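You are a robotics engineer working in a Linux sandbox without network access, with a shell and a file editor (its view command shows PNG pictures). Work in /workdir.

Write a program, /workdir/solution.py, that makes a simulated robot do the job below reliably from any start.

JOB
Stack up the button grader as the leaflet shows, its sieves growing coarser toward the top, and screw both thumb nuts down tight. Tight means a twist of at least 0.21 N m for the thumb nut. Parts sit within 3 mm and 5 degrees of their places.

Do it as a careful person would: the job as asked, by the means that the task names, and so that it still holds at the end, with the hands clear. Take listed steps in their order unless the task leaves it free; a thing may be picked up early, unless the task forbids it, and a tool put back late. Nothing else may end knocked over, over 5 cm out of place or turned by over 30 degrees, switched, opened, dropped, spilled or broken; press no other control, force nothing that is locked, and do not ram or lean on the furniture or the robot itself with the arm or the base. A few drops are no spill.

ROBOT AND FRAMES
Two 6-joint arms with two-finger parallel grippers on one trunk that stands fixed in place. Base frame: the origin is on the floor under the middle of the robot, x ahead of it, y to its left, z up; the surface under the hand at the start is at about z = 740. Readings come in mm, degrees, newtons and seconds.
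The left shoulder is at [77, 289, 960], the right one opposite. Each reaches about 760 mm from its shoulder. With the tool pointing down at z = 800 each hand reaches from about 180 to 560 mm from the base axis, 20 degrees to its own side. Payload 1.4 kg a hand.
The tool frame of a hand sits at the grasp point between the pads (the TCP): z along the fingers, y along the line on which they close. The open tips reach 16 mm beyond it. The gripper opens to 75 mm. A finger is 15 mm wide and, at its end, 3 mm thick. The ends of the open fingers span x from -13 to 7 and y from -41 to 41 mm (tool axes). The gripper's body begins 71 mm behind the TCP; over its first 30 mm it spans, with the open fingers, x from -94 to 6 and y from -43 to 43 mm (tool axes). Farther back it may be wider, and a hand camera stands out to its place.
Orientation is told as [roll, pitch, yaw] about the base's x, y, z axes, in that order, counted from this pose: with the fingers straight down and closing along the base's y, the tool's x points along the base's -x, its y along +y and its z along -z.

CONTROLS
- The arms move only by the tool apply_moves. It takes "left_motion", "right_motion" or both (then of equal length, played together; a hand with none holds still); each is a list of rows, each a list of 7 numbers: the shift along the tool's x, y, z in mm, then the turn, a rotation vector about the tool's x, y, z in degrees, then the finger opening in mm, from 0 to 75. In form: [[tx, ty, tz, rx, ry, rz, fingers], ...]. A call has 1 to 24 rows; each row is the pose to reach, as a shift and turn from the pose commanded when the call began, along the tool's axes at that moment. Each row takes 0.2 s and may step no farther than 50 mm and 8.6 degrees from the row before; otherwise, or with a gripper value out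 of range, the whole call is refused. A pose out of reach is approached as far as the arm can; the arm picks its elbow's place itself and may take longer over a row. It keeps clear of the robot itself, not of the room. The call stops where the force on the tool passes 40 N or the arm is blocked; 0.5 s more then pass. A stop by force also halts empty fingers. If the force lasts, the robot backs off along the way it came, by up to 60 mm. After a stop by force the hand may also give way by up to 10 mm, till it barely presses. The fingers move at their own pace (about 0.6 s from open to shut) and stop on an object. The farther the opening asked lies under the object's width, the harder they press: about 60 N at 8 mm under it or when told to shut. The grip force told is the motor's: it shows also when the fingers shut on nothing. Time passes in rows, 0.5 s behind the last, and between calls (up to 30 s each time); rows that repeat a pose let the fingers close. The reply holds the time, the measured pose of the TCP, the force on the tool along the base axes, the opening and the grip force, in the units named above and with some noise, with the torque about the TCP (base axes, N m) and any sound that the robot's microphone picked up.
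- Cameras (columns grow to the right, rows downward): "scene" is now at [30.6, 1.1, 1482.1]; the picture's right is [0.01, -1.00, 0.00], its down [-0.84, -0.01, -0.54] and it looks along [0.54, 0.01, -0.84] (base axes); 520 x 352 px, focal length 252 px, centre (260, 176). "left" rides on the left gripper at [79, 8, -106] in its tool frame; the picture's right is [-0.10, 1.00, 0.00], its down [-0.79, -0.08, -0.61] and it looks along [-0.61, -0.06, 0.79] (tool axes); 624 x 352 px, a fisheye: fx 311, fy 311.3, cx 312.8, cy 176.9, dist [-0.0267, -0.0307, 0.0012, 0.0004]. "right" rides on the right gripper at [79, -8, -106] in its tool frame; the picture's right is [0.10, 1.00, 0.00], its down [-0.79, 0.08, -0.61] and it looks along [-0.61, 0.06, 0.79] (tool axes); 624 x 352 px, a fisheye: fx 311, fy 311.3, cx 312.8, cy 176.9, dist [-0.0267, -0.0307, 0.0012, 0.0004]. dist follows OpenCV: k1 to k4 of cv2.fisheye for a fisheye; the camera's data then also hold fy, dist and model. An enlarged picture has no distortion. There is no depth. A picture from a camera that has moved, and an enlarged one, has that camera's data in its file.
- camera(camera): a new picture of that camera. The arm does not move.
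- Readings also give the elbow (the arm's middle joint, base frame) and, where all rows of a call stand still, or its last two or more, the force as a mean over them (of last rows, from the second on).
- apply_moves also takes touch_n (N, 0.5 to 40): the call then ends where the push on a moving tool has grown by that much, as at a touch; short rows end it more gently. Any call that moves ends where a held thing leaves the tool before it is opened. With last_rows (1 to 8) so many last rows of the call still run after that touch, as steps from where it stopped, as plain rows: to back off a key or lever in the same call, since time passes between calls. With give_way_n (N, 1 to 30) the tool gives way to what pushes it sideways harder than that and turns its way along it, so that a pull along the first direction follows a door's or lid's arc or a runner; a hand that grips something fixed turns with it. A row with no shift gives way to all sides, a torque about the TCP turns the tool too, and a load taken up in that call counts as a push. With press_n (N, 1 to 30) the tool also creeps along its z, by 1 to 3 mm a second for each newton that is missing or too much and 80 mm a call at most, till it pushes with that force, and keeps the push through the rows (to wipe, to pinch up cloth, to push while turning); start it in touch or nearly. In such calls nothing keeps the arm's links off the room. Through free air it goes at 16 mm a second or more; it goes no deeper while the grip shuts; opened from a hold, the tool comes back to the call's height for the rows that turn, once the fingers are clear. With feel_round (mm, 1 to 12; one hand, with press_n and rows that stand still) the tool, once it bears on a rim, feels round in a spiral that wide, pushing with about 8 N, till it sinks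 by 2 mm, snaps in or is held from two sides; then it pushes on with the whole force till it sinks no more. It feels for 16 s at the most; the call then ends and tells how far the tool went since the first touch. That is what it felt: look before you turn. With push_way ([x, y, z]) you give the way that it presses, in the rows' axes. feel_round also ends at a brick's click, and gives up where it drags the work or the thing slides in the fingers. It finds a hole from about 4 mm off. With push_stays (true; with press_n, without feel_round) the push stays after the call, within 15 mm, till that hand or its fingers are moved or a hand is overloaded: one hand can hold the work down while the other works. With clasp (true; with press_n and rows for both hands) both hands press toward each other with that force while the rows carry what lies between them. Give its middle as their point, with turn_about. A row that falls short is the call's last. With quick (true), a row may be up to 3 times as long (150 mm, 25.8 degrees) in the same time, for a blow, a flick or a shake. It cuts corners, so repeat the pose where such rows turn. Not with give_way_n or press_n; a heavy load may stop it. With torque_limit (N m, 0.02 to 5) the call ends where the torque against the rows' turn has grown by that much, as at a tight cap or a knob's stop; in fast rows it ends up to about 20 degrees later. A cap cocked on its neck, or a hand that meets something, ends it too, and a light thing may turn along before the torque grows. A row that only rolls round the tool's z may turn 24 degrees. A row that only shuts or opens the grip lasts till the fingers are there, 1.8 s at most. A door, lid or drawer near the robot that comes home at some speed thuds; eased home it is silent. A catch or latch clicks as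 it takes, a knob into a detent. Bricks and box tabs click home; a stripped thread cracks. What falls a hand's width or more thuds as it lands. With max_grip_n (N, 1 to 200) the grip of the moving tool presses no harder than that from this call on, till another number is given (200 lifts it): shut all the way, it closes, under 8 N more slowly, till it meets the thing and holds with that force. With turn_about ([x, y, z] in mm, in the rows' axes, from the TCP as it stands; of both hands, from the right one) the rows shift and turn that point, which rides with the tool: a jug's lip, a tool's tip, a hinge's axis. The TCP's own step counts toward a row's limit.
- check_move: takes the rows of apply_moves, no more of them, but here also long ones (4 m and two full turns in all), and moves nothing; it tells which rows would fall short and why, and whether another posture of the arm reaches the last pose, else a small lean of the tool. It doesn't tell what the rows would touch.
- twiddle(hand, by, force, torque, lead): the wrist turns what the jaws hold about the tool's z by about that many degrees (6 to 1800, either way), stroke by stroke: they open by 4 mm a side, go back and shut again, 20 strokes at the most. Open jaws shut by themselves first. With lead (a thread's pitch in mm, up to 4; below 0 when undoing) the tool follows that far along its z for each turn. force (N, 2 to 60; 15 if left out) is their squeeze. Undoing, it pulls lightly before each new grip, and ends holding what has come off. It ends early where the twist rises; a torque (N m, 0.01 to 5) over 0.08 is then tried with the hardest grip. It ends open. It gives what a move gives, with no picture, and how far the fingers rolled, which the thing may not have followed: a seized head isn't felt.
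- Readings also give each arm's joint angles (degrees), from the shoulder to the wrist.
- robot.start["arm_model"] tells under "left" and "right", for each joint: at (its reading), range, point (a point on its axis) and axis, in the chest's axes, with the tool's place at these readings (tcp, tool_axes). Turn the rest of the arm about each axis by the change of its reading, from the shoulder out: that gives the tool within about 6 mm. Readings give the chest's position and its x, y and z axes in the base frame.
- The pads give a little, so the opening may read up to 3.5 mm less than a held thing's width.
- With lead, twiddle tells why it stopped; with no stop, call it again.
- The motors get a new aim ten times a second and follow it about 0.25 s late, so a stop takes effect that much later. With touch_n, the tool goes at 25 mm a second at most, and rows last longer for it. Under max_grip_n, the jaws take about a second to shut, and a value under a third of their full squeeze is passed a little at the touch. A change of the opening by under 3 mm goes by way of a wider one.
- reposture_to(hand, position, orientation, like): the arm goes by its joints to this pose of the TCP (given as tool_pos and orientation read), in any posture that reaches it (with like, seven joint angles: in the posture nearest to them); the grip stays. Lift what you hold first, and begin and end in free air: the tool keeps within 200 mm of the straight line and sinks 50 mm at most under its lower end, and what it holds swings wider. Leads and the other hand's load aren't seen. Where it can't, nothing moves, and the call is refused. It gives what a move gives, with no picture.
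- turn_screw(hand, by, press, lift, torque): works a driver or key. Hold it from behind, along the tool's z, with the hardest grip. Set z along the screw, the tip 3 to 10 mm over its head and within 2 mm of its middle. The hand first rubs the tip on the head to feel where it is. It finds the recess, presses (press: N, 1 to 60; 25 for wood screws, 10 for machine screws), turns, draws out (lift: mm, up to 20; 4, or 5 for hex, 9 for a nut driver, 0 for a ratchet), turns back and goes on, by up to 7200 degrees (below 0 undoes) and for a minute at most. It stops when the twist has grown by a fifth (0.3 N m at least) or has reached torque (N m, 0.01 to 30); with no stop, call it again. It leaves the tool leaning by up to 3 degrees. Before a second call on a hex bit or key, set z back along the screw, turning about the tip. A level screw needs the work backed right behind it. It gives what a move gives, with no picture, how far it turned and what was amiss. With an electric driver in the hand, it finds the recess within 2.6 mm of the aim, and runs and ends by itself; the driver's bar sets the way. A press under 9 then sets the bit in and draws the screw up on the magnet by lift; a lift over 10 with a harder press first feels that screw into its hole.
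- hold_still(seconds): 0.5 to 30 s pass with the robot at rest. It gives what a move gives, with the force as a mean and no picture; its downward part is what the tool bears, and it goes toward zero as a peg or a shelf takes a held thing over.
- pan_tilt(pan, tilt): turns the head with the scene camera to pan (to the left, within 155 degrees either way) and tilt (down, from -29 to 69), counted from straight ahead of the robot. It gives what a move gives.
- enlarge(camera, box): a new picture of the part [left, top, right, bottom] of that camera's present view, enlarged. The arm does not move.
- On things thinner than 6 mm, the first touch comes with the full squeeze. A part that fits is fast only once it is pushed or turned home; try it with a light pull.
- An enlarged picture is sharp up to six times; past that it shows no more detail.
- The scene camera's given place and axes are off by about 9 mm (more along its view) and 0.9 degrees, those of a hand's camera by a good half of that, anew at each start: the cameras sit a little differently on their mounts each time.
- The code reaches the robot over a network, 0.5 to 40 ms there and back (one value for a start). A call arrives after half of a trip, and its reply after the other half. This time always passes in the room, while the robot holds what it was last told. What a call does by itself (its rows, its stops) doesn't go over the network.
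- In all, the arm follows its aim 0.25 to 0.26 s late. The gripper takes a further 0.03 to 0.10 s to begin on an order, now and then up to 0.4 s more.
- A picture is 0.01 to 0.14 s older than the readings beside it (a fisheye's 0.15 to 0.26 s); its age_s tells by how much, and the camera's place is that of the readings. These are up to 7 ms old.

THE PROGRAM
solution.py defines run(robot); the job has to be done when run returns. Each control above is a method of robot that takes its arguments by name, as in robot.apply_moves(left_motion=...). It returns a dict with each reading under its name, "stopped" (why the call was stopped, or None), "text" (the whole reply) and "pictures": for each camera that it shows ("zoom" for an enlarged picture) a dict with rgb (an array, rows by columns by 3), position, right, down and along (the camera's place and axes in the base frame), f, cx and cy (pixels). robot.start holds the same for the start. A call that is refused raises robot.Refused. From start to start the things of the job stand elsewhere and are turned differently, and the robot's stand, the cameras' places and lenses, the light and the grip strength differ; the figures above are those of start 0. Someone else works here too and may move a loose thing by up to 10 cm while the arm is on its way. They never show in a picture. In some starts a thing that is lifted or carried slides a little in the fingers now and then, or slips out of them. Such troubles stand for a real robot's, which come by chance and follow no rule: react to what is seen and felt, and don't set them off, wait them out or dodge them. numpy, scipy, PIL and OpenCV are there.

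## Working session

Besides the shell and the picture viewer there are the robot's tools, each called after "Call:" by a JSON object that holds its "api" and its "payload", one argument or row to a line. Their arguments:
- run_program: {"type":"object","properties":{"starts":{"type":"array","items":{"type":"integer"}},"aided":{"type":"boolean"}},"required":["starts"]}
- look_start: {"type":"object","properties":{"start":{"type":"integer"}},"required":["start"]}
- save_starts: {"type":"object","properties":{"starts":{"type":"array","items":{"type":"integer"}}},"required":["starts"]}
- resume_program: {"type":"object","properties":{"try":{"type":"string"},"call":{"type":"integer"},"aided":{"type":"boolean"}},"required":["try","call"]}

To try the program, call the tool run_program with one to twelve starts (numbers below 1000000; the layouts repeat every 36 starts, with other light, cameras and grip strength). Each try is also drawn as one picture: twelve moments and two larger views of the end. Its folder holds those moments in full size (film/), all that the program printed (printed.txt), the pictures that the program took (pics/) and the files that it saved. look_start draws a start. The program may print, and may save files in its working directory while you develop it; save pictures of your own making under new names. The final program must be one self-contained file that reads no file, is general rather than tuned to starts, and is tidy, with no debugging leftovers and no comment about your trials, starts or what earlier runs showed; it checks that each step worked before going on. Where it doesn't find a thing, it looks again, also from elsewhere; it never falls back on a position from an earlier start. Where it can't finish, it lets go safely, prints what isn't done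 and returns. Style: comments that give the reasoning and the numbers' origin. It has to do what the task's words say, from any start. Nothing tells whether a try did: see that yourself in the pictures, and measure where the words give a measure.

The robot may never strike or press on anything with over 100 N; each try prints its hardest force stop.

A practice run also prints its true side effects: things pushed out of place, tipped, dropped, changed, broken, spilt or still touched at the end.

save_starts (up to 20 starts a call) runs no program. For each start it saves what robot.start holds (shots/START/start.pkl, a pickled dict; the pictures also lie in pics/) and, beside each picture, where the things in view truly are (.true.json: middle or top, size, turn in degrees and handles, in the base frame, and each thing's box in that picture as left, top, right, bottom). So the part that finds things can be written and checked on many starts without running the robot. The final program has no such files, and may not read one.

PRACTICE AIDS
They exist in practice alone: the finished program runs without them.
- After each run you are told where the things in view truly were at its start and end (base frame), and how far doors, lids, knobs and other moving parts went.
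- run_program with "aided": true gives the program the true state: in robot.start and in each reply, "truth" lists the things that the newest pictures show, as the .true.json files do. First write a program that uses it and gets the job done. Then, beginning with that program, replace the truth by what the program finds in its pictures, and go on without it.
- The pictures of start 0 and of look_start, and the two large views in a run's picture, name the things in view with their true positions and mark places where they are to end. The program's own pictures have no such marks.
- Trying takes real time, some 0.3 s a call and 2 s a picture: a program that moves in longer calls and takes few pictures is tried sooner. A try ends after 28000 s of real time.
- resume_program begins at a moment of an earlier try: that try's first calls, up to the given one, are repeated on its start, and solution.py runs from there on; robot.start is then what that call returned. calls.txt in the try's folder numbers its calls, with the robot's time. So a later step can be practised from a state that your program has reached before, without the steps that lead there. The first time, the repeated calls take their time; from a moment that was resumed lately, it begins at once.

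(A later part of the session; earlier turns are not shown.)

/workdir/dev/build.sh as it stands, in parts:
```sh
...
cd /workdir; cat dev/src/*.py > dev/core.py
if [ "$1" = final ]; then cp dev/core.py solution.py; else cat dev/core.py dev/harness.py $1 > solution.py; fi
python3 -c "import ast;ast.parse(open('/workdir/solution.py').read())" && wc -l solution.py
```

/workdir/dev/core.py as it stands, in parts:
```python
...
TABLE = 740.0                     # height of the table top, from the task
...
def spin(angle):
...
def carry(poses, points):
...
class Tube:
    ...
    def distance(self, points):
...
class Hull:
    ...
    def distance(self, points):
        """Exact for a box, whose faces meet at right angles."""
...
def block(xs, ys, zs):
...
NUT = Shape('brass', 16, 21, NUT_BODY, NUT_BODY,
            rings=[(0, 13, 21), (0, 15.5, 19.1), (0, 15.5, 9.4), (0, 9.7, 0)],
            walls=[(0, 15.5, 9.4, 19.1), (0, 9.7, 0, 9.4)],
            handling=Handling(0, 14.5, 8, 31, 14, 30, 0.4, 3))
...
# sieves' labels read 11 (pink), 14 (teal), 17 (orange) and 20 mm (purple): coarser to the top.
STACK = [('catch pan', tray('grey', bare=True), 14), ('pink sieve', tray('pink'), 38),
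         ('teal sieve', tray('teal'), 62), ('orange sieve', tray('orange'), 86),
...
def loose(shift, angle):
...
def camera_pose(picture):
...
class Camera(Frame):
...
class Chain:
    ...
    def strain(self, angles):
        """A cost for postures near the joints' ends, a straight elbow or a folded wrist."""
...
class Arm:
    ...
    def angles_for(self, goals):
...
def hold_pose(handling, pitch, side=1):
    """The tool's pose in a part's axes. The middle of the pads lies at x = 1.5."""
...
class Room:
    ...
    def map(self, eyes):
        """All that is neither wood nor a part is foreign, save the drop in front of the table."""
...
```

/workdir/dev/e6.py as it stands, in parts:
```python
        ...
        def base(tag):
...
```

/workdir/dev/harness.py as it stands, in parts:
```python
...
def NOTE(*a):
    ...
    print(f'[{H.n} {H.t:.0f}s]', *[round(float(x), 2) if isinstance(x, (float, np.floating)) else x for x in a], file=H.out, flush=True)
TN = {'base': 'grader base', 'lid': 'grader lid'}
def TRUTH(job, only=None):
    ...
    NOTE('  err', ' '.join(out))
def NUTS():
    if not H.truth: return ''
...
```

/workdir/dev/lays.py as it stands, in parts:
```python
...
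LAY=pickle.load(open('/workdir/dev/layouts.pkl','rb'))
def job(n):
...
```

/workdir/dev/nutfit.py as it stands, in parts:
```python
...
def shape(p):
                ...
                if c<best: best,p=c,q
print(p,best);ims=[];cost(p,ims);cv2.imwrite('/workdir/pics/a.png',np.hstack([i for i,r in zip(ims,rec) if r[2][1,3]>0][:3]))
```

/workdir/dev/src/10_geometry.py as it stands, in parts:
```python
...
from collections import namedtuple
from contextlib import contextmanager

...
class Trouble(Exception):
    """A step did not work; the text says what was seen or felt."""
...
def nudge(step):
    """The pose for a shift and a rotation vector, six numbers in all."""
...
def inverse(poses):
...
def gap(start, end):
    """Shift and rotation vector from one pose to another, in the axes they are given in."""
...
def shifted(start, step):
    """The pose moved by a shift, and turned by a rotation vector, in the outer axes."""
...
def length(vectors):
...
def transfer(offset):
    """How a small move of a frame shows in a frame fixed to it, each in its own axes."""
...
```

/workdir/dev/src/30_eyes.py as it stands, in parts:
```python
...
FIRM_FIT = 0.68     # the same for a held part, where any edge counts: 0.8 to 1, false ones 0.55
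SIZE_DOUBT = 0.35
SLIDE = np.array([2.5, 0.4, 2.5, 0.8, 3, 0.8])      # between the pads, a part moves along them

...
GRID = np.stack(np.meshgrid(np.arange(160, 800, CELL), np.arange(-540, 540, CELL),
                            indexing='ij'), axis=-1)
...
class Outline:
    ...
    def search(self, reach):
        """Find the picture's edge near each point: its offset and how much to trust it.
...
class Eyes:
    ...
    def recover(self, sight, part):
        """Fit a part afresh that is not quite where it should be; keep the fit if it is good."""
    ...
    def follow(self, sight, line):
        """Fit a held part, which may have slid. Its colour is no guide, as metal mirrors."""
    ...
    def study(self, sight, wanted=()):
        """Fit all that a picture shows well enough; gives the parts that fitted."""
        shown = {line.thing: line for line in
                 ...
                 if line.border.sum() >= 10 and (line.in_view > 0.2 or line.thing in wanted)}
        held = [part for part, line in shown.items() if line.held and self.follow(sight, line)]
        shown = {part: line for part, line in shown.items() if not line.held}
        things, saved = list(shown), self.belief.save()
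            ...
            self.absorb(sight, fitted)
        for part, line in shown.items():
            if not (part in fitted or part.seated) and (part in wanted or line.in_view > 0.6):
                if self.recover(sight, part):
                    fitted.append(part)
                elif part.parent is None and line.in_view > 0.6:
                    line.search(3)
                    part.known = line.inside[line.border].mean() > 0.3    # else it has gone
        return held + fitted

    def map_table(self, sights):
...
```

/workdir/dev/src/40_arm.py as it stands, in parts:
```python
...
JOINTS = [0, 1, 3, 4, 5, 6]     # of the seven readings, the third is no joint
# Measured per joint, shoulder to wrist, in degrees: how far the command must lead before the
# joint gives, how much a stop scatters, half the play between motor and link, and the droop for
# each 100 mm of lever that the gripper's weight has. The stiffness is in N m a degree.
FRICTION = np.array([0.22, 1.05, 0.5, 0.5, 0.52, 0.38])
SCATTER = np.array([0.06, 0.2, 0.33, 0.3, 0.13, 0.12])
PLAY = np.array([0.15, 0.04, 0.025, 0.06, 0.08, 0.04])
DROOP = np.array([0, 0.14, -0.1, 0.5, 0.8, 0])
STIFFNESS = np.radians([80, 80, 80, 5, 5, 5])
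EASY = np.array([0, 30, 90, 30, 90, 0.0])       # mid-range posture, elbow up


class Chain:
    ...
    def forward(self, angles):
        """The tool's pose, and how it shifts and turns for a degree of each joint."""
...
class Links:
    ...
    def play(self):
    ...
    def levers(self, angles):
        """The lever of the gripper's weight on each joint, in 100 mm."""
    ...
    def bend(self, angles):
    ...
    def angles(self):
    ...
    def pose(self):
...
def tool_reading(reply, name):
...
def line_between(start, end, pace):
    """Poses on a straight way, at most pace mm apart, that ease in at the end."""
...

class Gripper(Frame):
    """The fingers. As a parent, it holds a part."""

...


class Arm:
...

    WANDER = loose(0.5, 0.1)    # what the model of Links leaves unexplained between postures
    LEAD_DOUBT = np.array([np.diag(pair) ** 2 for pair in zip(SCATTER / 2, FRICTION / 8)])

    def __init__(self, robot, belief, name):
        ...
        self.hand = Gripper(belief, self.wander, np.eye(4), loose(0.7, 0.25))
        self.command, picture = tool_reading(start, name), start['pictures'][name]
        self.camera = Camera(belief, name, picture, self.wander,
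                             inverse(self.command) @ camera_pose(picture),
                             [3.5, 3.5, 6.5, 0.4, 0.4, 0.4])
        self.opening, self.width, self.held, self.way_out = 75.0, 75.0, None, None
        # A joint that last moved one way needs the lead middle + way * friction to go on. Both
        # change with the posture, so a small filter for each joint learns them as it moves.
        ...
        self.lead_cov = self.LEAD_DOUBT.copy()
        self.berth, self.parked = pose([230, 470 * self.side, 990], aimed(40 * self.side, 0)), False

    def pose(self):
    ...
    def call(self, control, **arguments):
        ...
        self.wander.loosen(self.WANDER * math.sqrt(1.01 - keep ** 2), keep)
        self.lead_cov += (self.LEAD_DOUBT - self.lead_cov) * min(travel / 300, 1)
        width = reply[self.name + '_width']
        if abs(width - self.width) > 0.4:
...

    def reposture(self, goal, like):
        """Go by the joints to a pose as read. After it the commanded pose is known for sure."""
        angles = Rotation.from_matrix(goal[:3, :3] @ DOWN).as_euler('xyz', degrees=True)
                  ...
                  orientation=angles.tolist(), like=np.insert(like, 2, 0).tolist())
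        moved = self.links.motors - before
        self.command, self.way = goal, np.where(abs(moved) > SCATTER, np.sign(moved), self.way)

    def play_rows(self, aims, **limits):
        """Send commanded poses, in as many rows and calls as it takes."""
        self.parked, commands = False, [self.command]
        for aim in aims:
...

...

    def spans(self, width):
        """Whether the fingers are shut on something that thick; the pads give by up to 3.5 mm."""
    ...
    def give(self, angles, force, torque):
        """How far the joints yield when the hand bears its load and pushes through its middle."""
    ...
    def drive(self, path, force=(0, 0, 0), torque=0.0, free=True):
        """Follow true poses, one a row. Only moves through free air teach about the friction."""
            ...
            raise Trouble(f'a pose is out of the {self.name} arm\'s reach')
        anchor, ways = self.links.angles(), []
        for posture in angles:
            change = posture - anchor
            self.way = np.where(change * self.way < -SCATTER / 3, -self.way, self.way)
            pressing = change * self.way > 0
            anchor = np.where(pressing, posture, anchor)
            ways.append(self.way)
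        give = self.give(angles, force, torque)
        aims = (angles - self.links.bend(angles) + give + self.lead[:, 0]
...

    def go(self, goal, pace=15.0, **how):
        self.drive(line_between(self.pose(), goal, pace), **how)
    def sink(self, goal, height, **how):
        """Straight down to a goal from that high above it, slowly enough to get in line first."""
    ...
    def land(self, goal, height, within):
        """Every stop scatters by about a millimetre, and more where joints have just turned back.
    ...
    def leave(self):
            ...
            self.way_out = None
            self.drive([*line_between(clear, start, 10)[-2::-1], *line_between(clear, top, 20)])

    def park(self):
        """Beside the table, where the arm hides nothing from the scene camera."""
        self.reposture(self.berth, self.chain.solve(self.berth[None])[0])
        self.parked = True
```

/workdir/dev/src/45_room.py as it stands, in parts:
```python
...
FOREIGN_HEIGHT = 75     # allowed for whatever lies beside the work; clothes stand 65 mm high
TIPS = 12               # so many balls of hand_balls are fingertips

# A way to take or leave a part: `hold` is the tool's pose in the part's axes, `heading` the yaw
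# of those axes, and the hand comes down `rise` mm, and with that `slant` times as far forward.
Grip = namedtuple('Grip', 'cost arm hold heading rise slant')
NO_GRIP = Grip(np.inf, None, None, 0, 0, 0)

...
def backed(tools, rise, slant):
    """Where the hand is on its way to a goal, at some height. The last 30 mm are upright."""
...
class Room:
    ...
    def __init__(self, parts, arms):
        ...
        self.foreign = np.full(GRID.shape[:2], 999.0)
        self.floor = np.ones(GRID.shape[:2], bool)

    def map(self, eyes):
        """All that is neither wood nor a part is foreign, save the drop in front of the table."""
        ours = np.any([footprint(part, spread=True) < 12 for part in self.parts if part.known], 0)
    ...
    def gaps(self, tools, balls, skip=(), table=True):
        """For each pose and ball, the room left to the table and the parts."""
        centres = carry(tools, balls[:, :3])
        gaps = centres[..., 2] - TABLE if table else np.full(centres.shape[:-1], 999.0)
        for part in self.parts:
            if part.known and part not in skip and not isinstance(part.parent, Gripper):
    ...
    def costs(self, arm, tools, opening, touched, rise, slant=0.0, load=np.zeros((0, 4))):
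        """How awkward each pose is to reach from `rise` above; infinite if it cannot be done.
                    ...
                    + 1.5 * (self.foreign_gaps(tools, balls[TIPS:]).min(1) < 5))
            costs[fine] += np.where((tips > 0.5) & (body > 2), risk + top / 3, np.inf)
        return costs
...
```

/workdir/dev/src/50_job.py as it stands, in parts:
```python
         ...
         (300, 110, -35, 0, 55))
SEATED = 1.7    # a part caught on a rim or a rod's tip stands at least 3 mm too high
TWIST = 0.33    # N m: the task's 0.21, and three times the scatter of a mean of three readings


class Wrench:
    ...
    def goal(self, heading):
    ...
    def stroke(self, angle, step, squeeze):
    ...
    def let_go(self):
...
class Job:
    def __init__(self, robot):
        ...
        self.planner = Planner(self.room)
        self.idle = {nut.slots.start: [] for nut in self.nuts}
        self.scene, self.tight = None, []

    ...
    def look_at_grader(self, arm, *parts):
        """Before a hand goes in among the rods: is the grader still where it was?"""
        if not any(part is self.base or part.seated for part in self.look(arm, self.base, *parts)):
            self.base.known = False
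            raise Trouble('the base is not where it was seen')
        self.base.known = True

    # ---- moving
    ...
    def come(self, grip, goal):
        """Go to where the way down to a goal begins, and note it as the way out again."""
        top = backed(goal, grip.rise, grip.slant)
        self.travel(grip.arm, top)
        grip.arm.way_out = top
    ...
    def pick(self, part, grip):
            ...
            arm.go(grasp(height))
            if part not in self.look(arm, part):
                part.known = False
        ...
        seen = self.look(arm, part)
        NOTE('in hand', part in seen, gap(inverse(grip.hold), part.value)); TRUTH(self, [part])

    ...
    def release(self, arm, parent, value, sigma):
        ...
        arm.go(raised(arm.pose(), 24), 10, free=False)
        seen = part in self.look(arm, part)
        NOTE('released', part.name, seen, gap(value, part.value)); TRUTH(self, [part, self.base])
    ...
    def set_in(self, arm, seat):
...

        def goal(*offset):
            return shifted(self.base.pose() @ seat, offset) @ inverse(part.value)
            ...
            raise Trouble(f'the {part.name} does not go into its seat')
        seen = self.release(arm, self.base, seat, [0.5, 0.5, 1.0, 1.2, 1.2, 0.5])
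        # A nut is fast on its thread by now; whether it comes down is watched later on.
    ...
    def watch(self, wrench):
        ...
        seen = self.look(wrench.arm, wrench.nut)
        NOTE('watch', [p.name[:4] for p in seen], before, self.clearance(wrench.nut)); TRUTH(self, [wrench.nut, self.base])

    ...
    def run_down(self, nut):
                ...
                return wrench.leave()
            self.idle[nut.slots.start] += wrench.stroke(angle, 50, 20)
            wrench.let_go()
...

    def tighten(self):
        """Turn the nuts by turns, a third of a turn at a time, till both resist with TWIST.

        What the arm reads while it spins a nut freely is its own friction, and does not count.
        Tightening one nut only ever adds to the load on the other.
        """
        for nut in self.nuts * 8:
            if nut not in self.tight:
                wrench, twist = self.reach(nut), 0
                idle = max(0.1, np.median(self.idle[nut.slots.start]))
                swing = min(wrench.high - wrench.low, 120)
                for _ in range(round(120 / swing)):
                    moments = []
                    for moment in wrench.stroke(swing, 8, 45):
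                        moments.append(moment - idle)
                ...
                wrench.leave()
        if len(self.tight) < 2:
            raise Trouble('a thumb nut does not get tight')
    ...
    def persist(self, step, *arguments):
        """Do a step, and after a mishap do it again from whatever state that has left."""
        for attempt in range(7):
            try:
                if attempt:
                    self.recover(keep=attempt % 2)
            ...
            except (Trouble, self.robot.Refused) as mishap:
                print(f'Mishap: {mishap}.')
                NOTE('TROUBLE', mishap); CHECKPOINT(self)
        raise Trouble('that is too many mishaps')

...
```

```bash
cd /workdir/dev; python3 - <<'E'
import re
p='src/40_arm.py'; s=open(p).read()
s=s.replace('''# Measured per joint, shoulder to wrist, in degrees: how far the command must lead before the
# joint gives, how much a stop scatters, half the play between motor and link, and the droop for
# each 100 mm of lever that the gripper's weight has. The stiffness is in N m a degree.
FRICTION = np.array([0.22, 1.05, 0.5, 0.5, 0.52, 0.38])
SCATTER = np.array([0.06, 0.2, 0.33, 0.3, 0.13, 0.12])
PLAY = np.array([0.15, 0.04, 0.025, 0.06, 0.08, 0.04])
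DROOP = np.array([0, 0.14, -0.1, 0.5, 0.8, 0])
''','''# Measured per joint, shoulder to wrist, in degrees: how far the command must lead before the
# joint gives, the middle of that dead band, how much a stop scatters, and half the play between
# motor and link. Each 100 mm of lever that the gripper's weight has adds droop and friction.
# The stiffness is in N m a degree.
FRICTION = np.array([0.23, 0.48, 0.54, 0.59, 0.41, 0.28])
BIAS = np.array([0, -0.11, -0.1, 0.06, 0.06, 0])
SCATTER = np.array([0.06, 0.2, 0.33, 0.3, 0.13, 0.12])
PLAY = np.array([0.15, 0.04, 0.025, 0.06, 0.08, 0.04])
DROOP = np.array([0, 0.14, -0.1, 0.5, 0.8, 0])
LOAD_FRICTION = np.array([0, 0.1, 0, 0, 0, 0])
''')
s=s.replace('''class Gripper(Frame):
''','''class Servo:
    """Keeps track of the pose that the robot is told to hold, and of its joints' friction.

    Rows count from the commanded pose, which the robot never tells. So a Kalman filter of its
    own learns the error of that pose (six moves) and each joint's extra friction (six angles)
    from how the joints trail. Its spreads were fitted to recordings of free moves.
    """

    FRESH = np.diag(np.r_[loose(0.3, 0.3), 0.11 * FRICTION + 0.4 * LOAD_FRICTION] ** 2)
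    DRIFT = np.diag(np.r_[loose(0.06, 0.01), np.zeros(6)] ** 2)
    STOP = np.diag(loose(0.33, 0.11) ** 2)

    def __init__(self, links, command):
        self.links, self.command = links, command
        self.way, self.extra, self.cov = np.ones(6), np.zeros(6), self.FRESH.copy()

    def fade(self, kept):
        """Keep only these shares of what has been learnt."""
        self.extra *= kept[6:]
        self.cov = self.FRESH + np.outer(kept, kept) * (self.cov - self.FRESH)

    def restart(self, command, moved):
        self.command, self.way = command, np.where(abs(moved) > SCATTER, np.sign(moved), self.way)
        self.fade(np.repeat([0, 1], 6))

    def advance(self, command, moved):
        link = block_diag(transfer(inverse(self.command) @ command), np.eye(6))
        self.command, self.cov = command, link @ self.cov @ link.T + self.DRIFT
        self.fade(np.repeat([1, math.exp(-length(moved) / 150)], 6))

    def leads(self, angles):
        """The ways that the joints move along some postures, and the leads they need for it.

        Also gives which joints are still on the move at the last posture.
        """
        anchor, ways = self.links.angles(), []
        for posture in angles:
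            change = posture - anchor
            self.way = np.where(change * self.way < -SCATTER / 3, -self.way, self.way)
            pressing = change * self.way > 0
            anchor = np.where(pressing, posture, anchor)
            ways.append(self.way)
        friction = FRICTION + LOAD_FRICTION * abs(self.links.levers(angles)) + self.extra
        return BIAS + ways * friction, ways * self.links.play(), pressing

    def learn(self, surplus, sliding):
        """A joint that slides trails by just its lead, and no joint trails by more."""
        tool, slopes = self.links.chain.forward(self.links.motors)
        telling = sliding | (surplus * self.way > 0)
        to_joints = np.linalg.inv(np.kron(np.eye(2), tool[:3, :3].T) @ slopes)[telling]
        rows = np.c_[-to_joints, np.diag(self.way)[telling]]
        noise = to_joints @ self.STOP @ to_joints.T + np.diag(SCATTER[telling] ** 2 / 4)
        gain = self.cov @ rows.T @ np.linalg.inv(rows @ self.cov @ rows.T + noise)
        error = gain @ surplus[telling].clip(-1.5, 1.5)
        self.command, self.extra = self.command @ nudge(error[:6]), self.extra + error[6:]
        self.cov = self.cov - gain @ rows @ self.cov


class Gripper(Frame):
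''')
s=s.replace('''        """The ways that the joints move along some postures, and the leads they need for it.

        Also gives which joints are still on the move at the last posture.
        """''','''        """For some postures in turn: the leads for friction and for play, which both depend on
        the way that a joint last moved, and which joints are still on the move at the end.
        """''')
s=s.replace('''    LEAD_DOUBT = np.array([np.diag(pair) ** 2 for pair in zip(SCATTER / 2, FRICTION / 8)])
''','')
s=s.replace('''        self.command, picture = tool_reading(start, name), start['pictures'][name]
        self.camera = Camera(belief, name, picture, self.wander,
                             inverse(self.command) @ camera_pose(picture),
''','''        self.servo, picture = Servo(self.links, tool_reading(start, name)), start['pictures'][name]
        self.camera = Camera(belief, name, picture, self.wander,
                             inverse(self.servo.command) @ camera_pose(picture),
''')
a=s.index('        # A joint that last moved one way needs'); b=s.index('        self.berth, self.parked')
s=s[:a]+s[b:]
s=s.replace('''        self.lead_cov += (self.LEAD_DOUBT - self.lead_cov) * min(travel / 300, 1)
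''','')
s=s.replace('''        """Go by the joints to a pose as read. After it the commanded pose is known for sure."""''','''        """Go by the joints to a pose as read. After it the commanded pose is known again."""''')
s=s.replace('''        moved = self.links.motors - before
        self.command, self.way = goal, np.where(abs(moved) > SCATTER, np.sign(moved), self.way)
''','''        self.servo.restart(goal, self.links.motors - before)
''')
a=s.index('        self.parked, commands = False'); b=s.index('    def spans')
s=s[:a]+'''        self.parked, commands = False, [self.servo.command]
        for aim in aims:
            last, step = commands[-1], gap(commands[-1], aim)
            count = int(max(length(step[:3]) / 45, length(step[3:]) / 8)) + 1    # a row's limits
            commands += [shifted(last, step * k / count) for k in range(1, count + 1)]
        for first in range(1, len(commands), 24):
            batch, before = np.array(commands[first:first + 24]), self.links.motors
            rows = [[*step, self.opening]
                    for step in gap(np.eye(4), inverse(self.servo.command) @ batch).tolist()]
            reply = self.call('apply_moves', **{self.name + '_motion': rows}, **limits)
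            self.servo.advance(batch[-1], self.links.motors - before)
            if reply['stopped'] or 'out of reach' in reply['text']:
                self.servo.restart(tool_reading(reply, self.name), np.zeros(6))
                with suppress(self.robot.Refused):
                    self.reposture(self.servo.command, self.links.motors)
                raise Trouble(f"the {self.name} arm stopped: {reply['stopped'] or 'out of reach'}")

    def grip(self, opening, force=None):
        self.opening = float(opening)
        self.play_rows([self.servo.command], **({'max_grip_n': force} if force else {}))

'''+s[b:]
a=s.index('        anchor, ways = self.links.angles(), []\n        for posture in angles:\n            change = posture - anchor\n            self.way = np.where(change * self.way < -SCATTER / 3, -self.way, self.way)\n            pressing = change * self.way > 0\n            anchor = np.where(pressing, posture, anchor)\n            ways.append(self.way)\n        give'); b=s.index('    def go(self')
s=s[:a]+'''        leads, play, pressing = self.servo.leads(angles)
        leads += self.give(angles, force, torque)
        aims = (angles - self.links.bend(angles) + play + leads).clip(
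            self.chain.limits[0] + 0.5, self.chain.limits[1] - 0.5)
        before = self.links.motors
        self.play_rows(self.chain.forward(aims)[0])
        if free:
            self.servo.learn(aims[-1] - leads[-1] - self.links.motors,
                             pressing & (abs(self.links.motors - before) > 2 * SCATTER))

'''+s[b:]
open(p,'w').write(s)
p='src/10_geometry.py'; s=open(p).read()
s=s.replace('from contextlib import contextmanager','from contextlib import contextmanager, suppress')
open(p,'w').write(s)
E
grep -n "torque" src/*.py; cat lays4.py
```

```text
src/40_arm.py:297:    def give(self, angles, force, torque):
src/40_arm.py:304:        moment = np.cross(tool[..., :3, :3] @ middle, force) / 1000 + [0, 0, torque]
src/40_arm.py:308:    def drive(self, path, force=(0, 0, 0), torque=0.0, free=True):
src/40_arm.py:314:        leads += self.give(angles, force, torque)
import sys; from lays import *
def row(n):
    t=time.time();j=job(n);j.room=S.Room(j.parts,j.arms);j.room.floor[:]=(S.GRID[...,0]>235)&(S.GRID[...,0]<760)&(abs(S.GRID[...,1])<400);j.planner=S.Planner(j.room);out=[]
    S.NOTE=lambda *a: out.append(' '.join(str(round(float(x),2) if isinstance(x,(float,np.floating)) else x) for x in a)) if a[0] not in('rehearsed','  drag') or (a[0]=='rehearsed' and a[2]>3) else 0
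    j.locate=lambda *a:0
    for p in j.parts:
        if not p.known: p.put(None,S.pose([300,-350,740]),S.sliding(1,1));p.known=True
    def pick(part,grip): out.append(f'pick {grip.cost:.1f} {grip.arm.name} {S.tilt_of(grip.hold@S.pose(axes=S.DOWN)):.0f} {grip[3:]}');j.cur=part
    def set_down(arm,place): j.cur.value=place
    def drag(rod,step):
        g=j.planner.rod_grip(rod,step);j.base.value=S.dragged(j.base.pose(),rod,step);out.append(f'DRAG {rod} {step[0]} {g.cost:.1f} {g.arm and g.arm.name} {g[3]} -> {j.base.pose()[:2,3]} {S.yaw_of(j.base.pose())%180:.0f} hard {j.planner.hardship(j.base.pose()):.2f}')
    j.pick,j.set_down,j.drag=pick,set_down,drag
    try: j.prepare()
    except S.Trouble as e: out.append('TROUBLE '+str(e))
    return f'{n} ({time.time()-t:.0f}s): '+'; '.join(out).replace('np.float64','')
if __name__=='__main__':
    import multiprocessing as mp
    with mp.Pool(2) as P:
        for o in P.imap(row,[int(a) for a in sys.argv[1:]] or range(20)): print(o)
```

```bash
cd /workdir/dev; python3 - <<'E'
p='src/40_arm.py'; s=open(p).read()
s=s.replace("def give(self, angles, force, torque):","def give(self, angles, force):")
s=s.replace("force) / 1000 + [0, 0, torque]","force) / 1000")
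s=s.replace("force=(0, 0, 0), torque=0.0, free=True","force=(0, 0, 0), free=True")
s=s.replace("self.give(angles, force, torque)","self.give(angles, force)")
s=s.replace('''            self.drive([*line_between(clear, start, 10)[-2::-1], *line_between(clear, top, 20)])
''','''            try:
                self.drive([*line_between(clear, start, 10)[-2::-1], *line_between(clear, top, 20)])
            except Trouble:     # close to its own stand the robot takes no small steps
                self.drive([clear, top])
''')
open(p,'w').write(s)

p='src/45_room.py'; s=open(p).read()
s=s.replace('''TIPS = 12               # so many balls of hand_balls are fingertips
''','''TIPS = 12               # so many balls of hand_balls are fingertips
# The robot keeps clear of the shelf that it stands on and of its arms' feet. These blocks cover
# the poses that check_move refuses, with 10 mm to spare for the errors of the readings.
STAND = [block((0, 170), (-500, 500), (700, 854)), block((0, 125), (240, 360), (700, 960)),
         block((0, 125), (-360, -240), (700, 960))]
''')
s=s.replace('''        self.floor = np.ones(GRID.shape[:2], bool)

''','''        self.floor = np.ones(GRID.shape[:2], bool)
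        self.shunned = []       # arms and their goals, where a mishap has happened

''')
s=s.replace('''        """For each pose and ball, the room left to the table and the parts."""
        centres = carry(tools, balls[:, :3])
        gaps = centres[..., 2] - TABLE if table else np.full(centres.shape[:-1], 999.0)
''','''        """For each pose and ball, the room left to the table, the robot's stand and the parts."""
        centres = carry(tools, balls[:, :3])
        gaps = centres[..., 2] - TABLE if table else np.full(centres.shape[:-1], 999.0)
        near = centres[..., 0] < 200 + balls[:, 3]
        for solid in STAND:
            gaps[near] = np.minimum(gaps[near], solid.distance(centres[near]))
''')
s=s.replace('''            costs[fine] += np.where((tips > 0.5)''','''            for goal in (goal for culprit, goal in self.shunned if culprit is arm):
                risk += 1.5 * np.exp(-(gap(tools, goal) ** 2 / loose(40, 20) ** 2).sum(1))
            costs[fine] += np.where((tips > 0.5)''')
open(p,'w').write(s)

p='src/30_eyes.py'; s=open(p).read()
s=s.replace('''SIZE_DOUBT = 0.35
''','''SIZE_DOUBT = 0.35   # by so much a blurred rim may seem too wide or too narrow
''')
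s=s.replace('''        """Fit all that a picture shows well enough; gives the parts that fitted."""''','''        """Fit all that a picture should show well enough; tells for each part if it fitted."""''')
s=s.replace('''        held = [part for part, line in shown.items() if line.held and self.follow(sight, line)]
''','''        found = {part: self.follow(sight, line) for part, line in shown.items() if line.held}
''')
s=s.replace('''        for part, line in shown.items():
            if not (part in fitted or part.seated) and (part in wanted or line.in_view > 0.6):
                if self.recover(sight, part):
                    fitted.append(part)
                elif part.parent is None and line.in_view > 0.6:
                    line.search(3)
                    part.known = line.inside[line.border].mean() > 0.3    # else it has gone
        return held + fitted
''','''        for part, line in shown.items():
            found[part] = part in fitted
            if not (found[part] or part.seated) and (part in wanted or line.in_view > 0.6):
                found[part] = self.recover(sight, part)
                if not found[part] and part.parent is None and line.in_view > 0.6:
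                    line.search(3)
                    part.known = line.inside[line.border].mean() > 0.3    # else it has gone
        return found
''')
open(p,'w').write(s)

p='src/50_job.py'; s=open(p).read()
s=s.replace('''SEATED = 1.7    # a part caught on a rim or a rod's tip stands at least 3 mm too high
TWIST = 0.33    # N m: the task's 0.21, and three times the scatter of a mean of three readings
''','''SEATED = 1.9    # a part caught on a rim or a rod's tip stands at least 2.4 mm too high
# Under a push the soft wrist slides a caught part ahead by half the overshoot. To find the hole,
# the part is drawn back across it, and then round it: (ahead, aside).
WIGGLE = ([(ahead, 0) for ahead in (1.5, 3, 1.5, 0, -1.5, -3, -4.5, -6, -7, -5, -3)]
          + [(-1 - 2 * math.cos(a), 2 * math.sin(a)) for a in np.radians(range(36, 361, 36))]
          + [(-1, 0)])
# Tight is 0.21 N m, and a reading of the twist scatters by 0.07. With three times the scatter to
# spare, this is what one reading has to show, or the mean of three.
TWIST, MEAN_TWIST = 0.44, 0.33
''')
s=s.replace('''        """Before a hand goes in among the rods: is the grader still where it was?"""
        if not any(part is self.base or part.seated for part in self.look(arm, self.base, *parts)):
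            self.base.known = False
            raise Trouble('the base is not where it was seen')
        self.base.known = True
''','''        """Before a hand goes in among the rods: is the grader, if in view, still where it was?"""
        fits = [found for part, found in self.look(arm, self.base, *parts).items()
                if part is self.base or part.seated]
        self.base.known = any(fits) or not fits
        if not self.base.known:
            raise Trouble('the base is not where it was seen')
''')
s=s.replace('''        top = backed(goal, grip.rise, grip.slant)
        self.travel''','''        top, self.aim = backed(goal, grip.rise, grip.slant), (grip.arm, goal)
        self.travel''')
s=s.replace("self.scene, self.tight = None, []","self.scene, self.aim, self.tight = None, None, []")
s=s.replace("if part not in self.look(arm, part):","if not self.look(arm, part).get(part):")
s=s.replace("NOTE('in hand', part in seen,","NOTE('in hand', seen.get(part),")
s=s.replace("seen = part in self.look(arm, part)","seen = self.look(arm, part).get(part)")
s=s.replace("NOTE('watch', [p.name[:4] for p in seen]","NOTE('watch', SEEN(seen)")
a=s.index('        def goal(*offset):'); b=s.index("        seen = self.release(arm, self.base, seat")
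s=s[:a]+'''        def goal(ahead, aside, up):
            return self.base.pose() @ seat @ pose([ahead, aside, up]) @ inverse(part.value)

        def miss():
            return gap(self.base.pose() @ seat, part.pose())

        def ease(aside, up):
            """Lower the part to some height over its seat; tells whether it got there."""
            arm.sink(goal(-0.5, aside, up), max(miss()[2] - up - 2, 1), free=False)
            NOTE('down', up, OWN(miss(), self.base.pose() @ seat), arm.reply[arm.name + '_wrist_force'])
            if miss()[2] > up + 2.6:
                arm.drive([goal(x, aside + y, up - 1) for x, y in WIGGLE], free=False)
                NOTE('wiggled', OWN(miss(), self.base.pose() @ seat), arm.reply[arm.name + '_wrist_force'])
            return miss()[2] < up + 1.5 + SEATED

        self.come(grip, goal(0, 0, 0))
        self.look_at_grader(arm, part)
        for aside in (0, 0, 1.5, -1.5):
            arm.go(goal(0, 0, entry + 20))
            NOTE('seen', SEEN(self.look(arm, part, below)), miss()); TRUTH(self, [part, below])
            arm.land(goal(0, aside, entry + 6), 12, 1.3)
            NOTE('seen', SEEN(self.look(arm, part, below)), miss()); TRUTH(self, [part, below])
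            if (entry < 5 or ease(aside, entry - 5)) and ease(0, -1.5):
                self.look(arm, part, below)
                NOTE('down seen', OWN(miss(), self.base.pose() @ seat)); TRUTH(self, [part, below])
                if miss()[2] < SEATED:
                    break
        else:
            raise Trouble(f'the {part.name} does not go into its seat')
'''+s[b:]
s=s.replace("if (entry < 5 or ease(aside, entry - 5)) and ease(0, -1.5):","if ease(aside, -1.5) if entry < 5 else ease(aside, entry - 5) and ease(0, -1.5):")
a=s.index('        for nut in self.nuts * 8:'); b=s.index("        if len(self.tight) < 2:")
s=s[:a]+'''        for nut in self.nuts * 8:
            if nut not in self.tight:
                wrench = self.reach(nut)
                swing = min(wrench.high - wrench.low, 120)
                if any(self.resists(wrench, swing) for _ in range(round(120 / swing))):
                    self.tight.append(nut)
                wrench.leave()
'''+s[b:]
s=s.replace('''    def tighten(self):
        """Turn the nuts by turns, a third of a turn at a time, till both resist with TWIST.

        What the arm reads while it spins a nut freely is its own friction, and does not count.
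        Tightening one nut only ever adds to the load on the other.
        """
''','''    def resists(self, wrench, swing):
        """One firm stroke in small steps, which ends as soon as the nut is tight.

        What the arm read while it spun the nut freely is its own friction, and does not count.
        """
        idle, twists = max(0.1, np.median(self.idle[self.nuts.index(wrench.nut)] or [0])), []
        for moment in wrench.stroke(swing, 8, 45):
            twists.append(moment - idle)
            tight = twists[-1] >= TWIST or sum(twists[-3:]) >= 3 * MEAN_TWIST
            if tight:
                break
        wrench.let_go()
        NOTE('TWIST', np.array(twists[-3:]), 'idle', idle, self.clearance(wrench.nut))
        return tight

    def tighten(self):
        """Turn the nuts by turns, a third of a turn at a time, till both are tight.

        Tightening one nut only ever adds to the load on the other.
        """
''')
s=s.replace("self.idle = {nut.slots.start: [] for nut in self.nuts}","self.idle = [[], []]        # the moments read while each nut spun freely")
s=s.replace("self.idle[nut.slots.start] += wrench.stroke(angle, 50, 20)","self.idle[self.nuts.index(nut)] += wrench.stroke(angle, 50, 20)")
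s=s.replace('''        for attempt in range(7):
            try:
''','''        self.room.shunned = []
        for attempt in range(7):
            try:
''')
s=s.replace('''                print(f'Mishap: {mishap}.')
''','''                print(f'Mishap: {mishap}.')
                self.room.shunned += [self.aim] if self.aim else []
''')
open(p,'w').write(s)
p='harness.py'; s=open(p).read()
s=s.replace("def NUTS():","def SEEN(d): return ' '.join(p.name[:4] + ('' if v else '!') for p, v in d.items())\ndef OWN(m, seat): return np.r_[m[:3] @ seat[:3, :3], m[3:] @ seat[:3, :3]]\ndef NUTS():")
open(p,'w').write(s)
E
./build.sh; cat lays.py | head -40; export OMP_NUM_THREADS=1 OPENBLAS_NUM_THREADS=1; time python3 lays4.py
```

```text
2077 solution.py
import sys,pickle,numpy as np,time
sys.path.insert(0,'/workdir')
import solution as S
LAY=pickle.load(open('/workdir/dev/layouts.pkl','rb'))
def job(n):
    class R: start=pickle.load(open(f'/workdir/shots/{n}/start.pkl','rb'))
    j=S.Job(R());used=[]
    for p in j.parts:
        t=[t for t in LAY[n] if t['name']==S.TN.get(p.name,p.name) and t not in used]
        if t: t=t[0];used.append(t);p.put(None,S.pose([*t['centre'][:2],740])@S.spin(t['yaw']),S.sliding(.5,.7));p.known=True

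    return j
def stroke(j,x):
    best=(0,)
    for arm in j.arms:
        for pitch in (0,10,20,28,35,41,46,50,56,62):
            pl=j.base.pose()@S.pose([x,0,166]);c=j.room.costs(arm,S.faced(pl,S.HEADINGS)@S.hold_pose(S.NUT.handling,pitch),40,j.parts,24)<3
            run=max(map(len,''.join('x' if k else ' ' for k in c).split() or ['']))
            if run*8-8>best[0]+16: best=(run*8-8,arm.name[0],pitch)
    return best
def feas(n,dx=0):
    j=job(n);j.base.value[0,3]-=dx;out=[]
    for k,p in enumerate(j.stack):
        x=0 if k<7 else 67*(1,-1)[k%2];seat=S.pose([x,0,p.level])
        if p.known:
            c,arm,hold,h=j.room.best_grip(j.arms,p,j.base.pose()@seat)
            out.append(f"{arm.name[0]}{S.tilt_of(hold@S.pose(axes=S.DOWN)):02.0f}:{c:<4.1f}" if arm else '  XX    ')
        else: out.append('   -    ')
        p.put(j.base,seat,np.zeros(6));p.known=True
    b=j.base.pose();return f"{n:2} ({b[0,3]:.0f},{b[1,3]:4.0f},{S.yaw_of(b)%180:3.0f}) "+' '.join(out)+f" {stroke(j,67)} {stroke(j,-67)}"
if __name__=='__main__':
    import multiprocessing as mp
    with mp.Pool(2) as P:
        for o in P.imap(feas,range(20)): print(o)
0 (8s): hardship 2.29; rehearsed clamp bar 3.57
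1 (9s): hardship 1.66
2 (9s): hardship 1.44
3 (10s): hardship 2.58
4 (14s): hardship 2.3; rehearsed clamp bar 5.94; relay clamp bar 5.08 11 [328.  12.] 45.0; pick 0.1 left 0 ((-81.0), 60, 0)
5 (23s): hardship 1.42; rehearsed clamp bar inf; TROUBLE there is no way to move the clamp bar
6 (28s): hardship inf; rehearsed clamp bar 5.0; relay clamp bar 5.28 12 [ 472. -252.] 0.0; pick 0.8 right 28 ((81.0), (200.0), 0); rehearsed thumb nut 5.68; relay thumb nut 2.59 4 [400. -12.] 0.0; pick 2.2 left 41 ((0.0), (200.0), 0.6); DRAG 67.0 -35 0.5 right 32.0 -> [530.16 101.54] 74 hard 1.72
7 (9s): hardship 1.88
8 (10s): hardship 1.87
9 (29s): hardship inf; relay clamp bar 1.29 1 [424.  84.] 90.0; pick 0.1 left 0 ((-109.0), 60, 0); DRAG -67.0 -55 0.5 left -24.0 -> [582.01  92.53] 1 hard 2.30
10 (9s): hardship 1.68
11 (19s): hardship inf; relay collar 0.92 1 [400.  36.] 0.0; pick 0.3 right 20 ((24.0), (200.0), 0); DRAG -67.0 -35 0.5 left -32.0 -> [538.79 -61.2 ] 117 hard 1.65
12 (9s): hardship 1.66
13 (23s): hardship inf; DRAG -67.0 -55 0.5 right 24.0 -> [594.33  -4.23] 42 hard 2.41
14 (8s): hardship 2.06
15 (13s): hardship 2.04; rehearsed clamp bar 4.88; relay clamp bar 5.23 12 [ 496. -252.] 0.0; pick 1.0 right 35 ((90.0), (200.0), 0)
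16 (15s): hardship 1.82; rehearsed collar inf; relay collar 4.16 8 [304.  84.] 0.0; pick 3.9 left 41 ((0.0), (200.0), 0.6)
17 (8s): hardship 1.97
18 (7s): hardship 1.9; rehearsed clamp bar 3.21
19 (24s): hardship 1.99; rehearsed clamp bar 3.28; rehearsed thumb nut 3.49; rehearsed thumb nut inf; TROUBLE there is no way to move the thumb nut
real	2m31.261s
user	4m1.428s
sys	0m0.445s
```

```bash
cd /workdir/dev; cat > top.py <<'E'
import sys,cv2; from lays import *
ims=[]
for n in map(int,sys.argv[1:]):
    im=np.full((520,800,3),255,np.uint8); P=lambda p:(int(400-p[1]*0.75),int(700-p[0]*0.85))
    P=lambda p:(int(400-p[1]*0.8),int(660-p[0]*0.8))
    for x in range(200,801,100): cv2.line(im,P((x,500)),P((x,-500)),(225,225,225)); cv2.putText(im,str(x),P((x,495)),0,.4,(0,0,0))
    for t in LAY[n]:
        c=np.array(t['centre']);sx,sy=t['size'][:2];col=(0,0,200) if t['name'] in('grader base','clamp bar','thumb nut','collar') else (120,120,120)
        if t['name'] in ('thumb nut','collar','catch pan','grader lid') or 'sieve' in t['name']: cv2.circle(im,P(c),int(.4*min(sx,100)),col,1)
        else:
            q=S.carry(S.pose([c[0],c[1],0])@S.spin(t['yaw']),[(a*sx/2,b*sy/2,0) for a,b in((1,1),(1,-1),(-1,-1),(-1,1))]);cv2.polylines(im,[np.array([P(p) for p in q])],1,col,1)
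        if t['name']=='grader base':
            for p in S.carry(S.pose([c[0],c[1],0])@S.spin(t['yaw']),[(67,0,0),(-67,0,0)]): cv2.circle(im,P(p),4,(0,0,0),-1)
        cv2.putText(im,t['name'][:8],P(c),0,.35,(0,0,0))
    cv2.putText(im,str(n),(10,20),0,.8,(0,0,0),2); ims.append(im)
while len(ims)%2: ims.append(ims[0]*0+255)
cv2.imwrite('/workdir/pics/a.png',np.vstack([np.hstack(ims[i:i+2]) for i in range(0,len(ims),2)]))
E
python3 top.py 5 19 16 4 6 15; python3 - <<'E'
import sys; sys.path.insert(0,'/workdir/dev')
from lays import *
for n in (5,19,16):
    print(n,[(t['name'],np.round(t['centre'][:2]),t['yaw']) for t in LAY[n] if t['name'] in('grader base','clamp bar','thumb nut','collar')])
E
```

```text
5 [('grader base', array([477., 118.]), -97.0), ('clamp bar', array([606.,  94.]), -96.0), ('collar', array([266., 181.]), 64.0), ('collar', array([260.,  78.]), 6.0), ('thumb nut', array([345., 220.]), 20.0), ('thumb nut', array([265., -11.]), 21.0)]
19 [('grader base', array([554.,  73.]), -82.0), ('clamp bar', array([448.,  77.]), -86.0), ('collar', array([358.,  97.]), 168.0), ('collar', array([371., -37.]), 151.0), ('thumb nut', array([662., 102.]), 156.0), ('thumb nut', array([702., -17.]), -135.0)]
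16 [('grader base', array([532., 110.]), -177.0), ('clamp bar', array([392.,  75.]), -87.0), ('collar', array([651.,  53.]), -95.0), ('collar', array([ 321., -204.]), 35.0), ('thumb nut', array([299.,  -7.]), -133.0), ('thumb nut', array([ 409., -201.]), -53.0)]
```

View /workdir/pics/a.png

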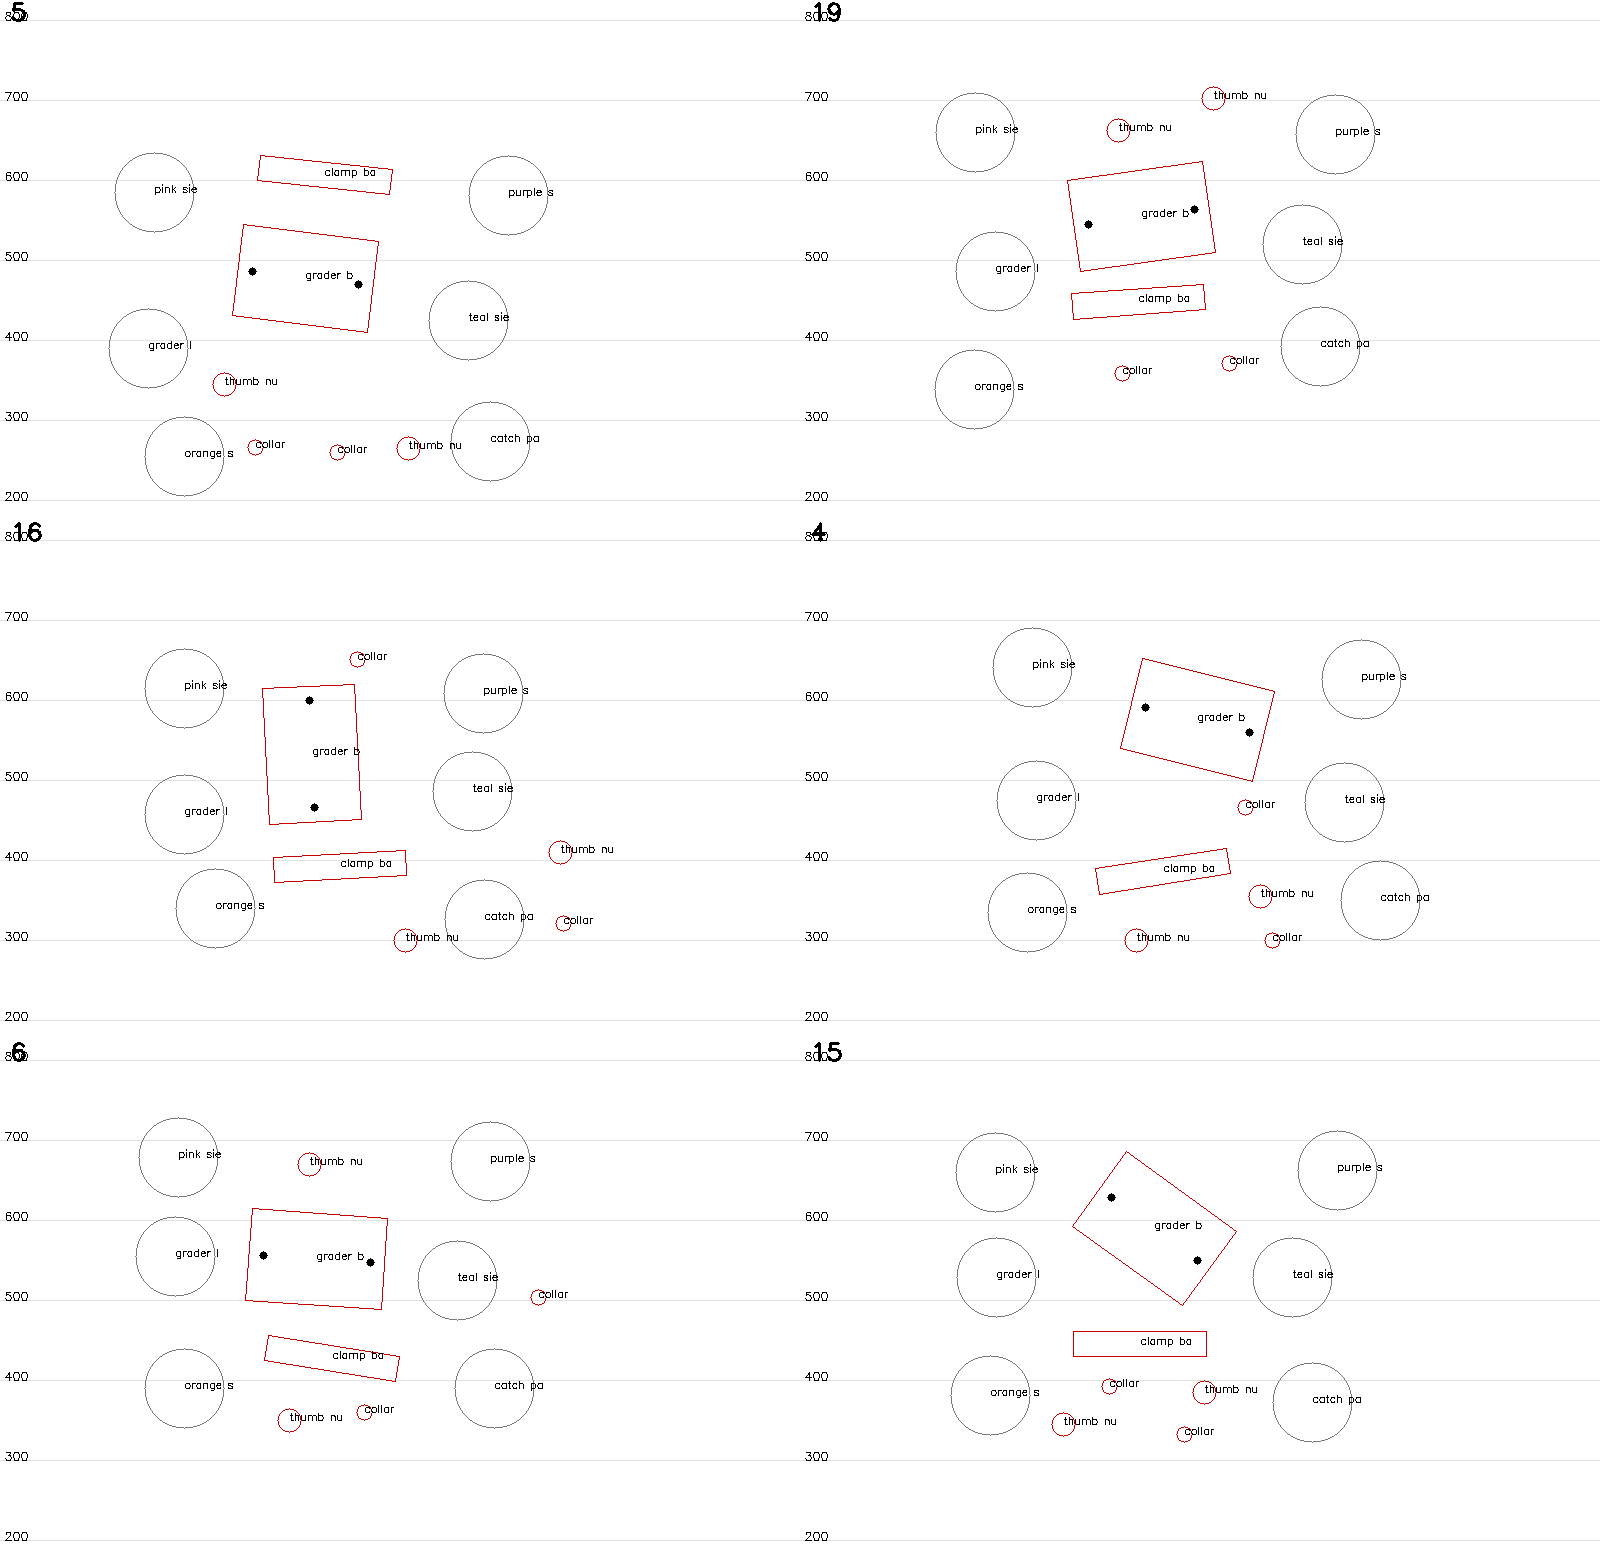

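```bash
cd /workdir/dev; export OMP_NUM_THREADS=1; python3 - <<'E'
from lays import *
np.set_printoptions(precision=1,suppress=True,linewidth=200)
j=job(19); arm=j.arms[1]
print(arm.chain.limits, arm.chain.points, arm.chain.axes, arm.chain.zero)
for p in (41,46,50,53,56,62,70):
  for depth in (8,13):
    h=S.NUT.handling._replace(depth=depth)
    out=[]
    for lift in (0,30,60):
        r=np.arange(560,800,2.)
        T=np.array([S.pose([60+x*np.cos(.41),-300+x*np.sin(.41),740+lift])@S.spin(23.5)@S.hold_pose(h,p) for x in r])
        q=arm.angles_for(T); c=arm.chain.strain(q)
        out.append((r[np.isfinite(c)].max(), r[np.isfinite(q).all(1)].max()))
    print(p,depth,np.array(out).ravel(), q[np.isfinite(c)][-1])
# all layouts: distance of each loose part from nearest shoulder
for n in range(20):
    print(n,[(t['name'][:9],round(min(np.hypot(t['centre'][0]-60,t['centre'][1]-s) for s in(300,-300)))) for t in LAY[n] if t['name'] in('clamp bar','thumb nut','collar','grader lid','grader base') or 'sieve' in t['name'] if min(np.hypot(t['centre'][0]-60,t['centre'][1]-s) for s in(300,-300))>575])
E
```

```text
[[-148.  -88.    2.  -88.    2. -118.]
 [ 173.  118.  175.   88.  178.  118.]] [[  60.  -300.   919.2]
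 [  76.7 -289.1  960.1]
 [ 148.8 -242.  1209.7]
 [ 360.  -104.2 1204.8]
 [ 393.9  -82.2 1131.3]
 [ 360.9 -103.1 1095.5]] [[ 0.   0.   1. ]
 [-0.5  0.8  0. ]
 [-0.5  0.8  0. ]
 [-0.5  0.8  0. ]
 [-0.8 -0.5 -0. ]
 [ 0.   0.  -1. ]] [33.1 19.  85.9 74.4 89.2 32.9]
41 8 [658. 662. 656. 662. 652. 658.] [23.5 73.4 32.5 33.9 89.7  0.2]
41 13 [662. 666. 660. 664. 656. 660.] [23.4 73.8 30.7 35.3 89.7  0.2]
46 8 [676. 682. 676. 680. 672. 678.] [23.5 74.7 32.6 27.5 89.7  0.2]
46 13 [680. 686. 678. 684. 676. 682.] [23.5 74.9 31.4 28.5 89.7  0.2]
50 8 [690. 696. 690. 696. 688. 694.] [23.5 76.5 31.4 22.9 89.7  0.2]
50 13 [694. 700. 694. 698. 692. 696.] [23.5 76.5 30.7 23.6 89.7  0.2]
53 8 [700. 706. 700. 706. 698. 704.] [23.5 77.  32.5 18.4 89.8  0.3]
53 13 [704. 710. 704. 710. 702. 708.] [23.5 76.8 32.1 18.9 89.8  0.3]
56 8 [710. 714. 710. 714. 708. 714.] [23.5 77.9 32.7 14.2 89.8  0.3]
56 13 [714. 718. 714. 720. 712. 718.] [23.5 77.6 32.6 14.6 89.8  0.3]
62 8 [726. 730. 728. 732. 728. 732.] [23.5 81.3 30.4  7.2 89.8  0.3]
62 13 [730. 734. 732. 736. 732. 736.] [23.5 80.7 30.9  7.2 89.8  0.3]
70 8 [742. 746. 746. 750. 748. 752.] [23.5 84.7 30.  -3.9 89.9  0.3]
70 13 [746. 752. 750. 756. 752. 756.] [23.5 83.9 31.2 -4.3 89.9  0.3]
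0 [('pink siev', 608), ('purple si', 607)]
1 [('pink siev', 608)]
2 []
3 [('grader ba', 587)]
4 [('grader ba', 595), ('pink siev', 588)]
5 [('clamp bar', 584)]
6 [('pink siev', 618), ('purple si', 641), ('thumb nut', 638)]
7 []
8 [('purple si', 589), ('collar', 628)]
9 [('grader ba', 613), ('pink siev', 608), ('purple si', 638)]
10 []
11 [('pink siev', 576)]
12 [('collar', 598)]
13 [('grader ba', 646), ('pink siev', 633), ('purple si', 605)]
14 [('purple si', 597)]
15 [('grader ba', 582), ('pink siev', 601), ('purple si', 615)]
16 [('purple si', 582), ('collar', 641)]
17 [('pink siev', 616), ('purple si', 593)]
18 []
19 [('pink siev', 599), ('purple si', 611), ('thumb nut', 634), ('thumb nut', 702)]
```

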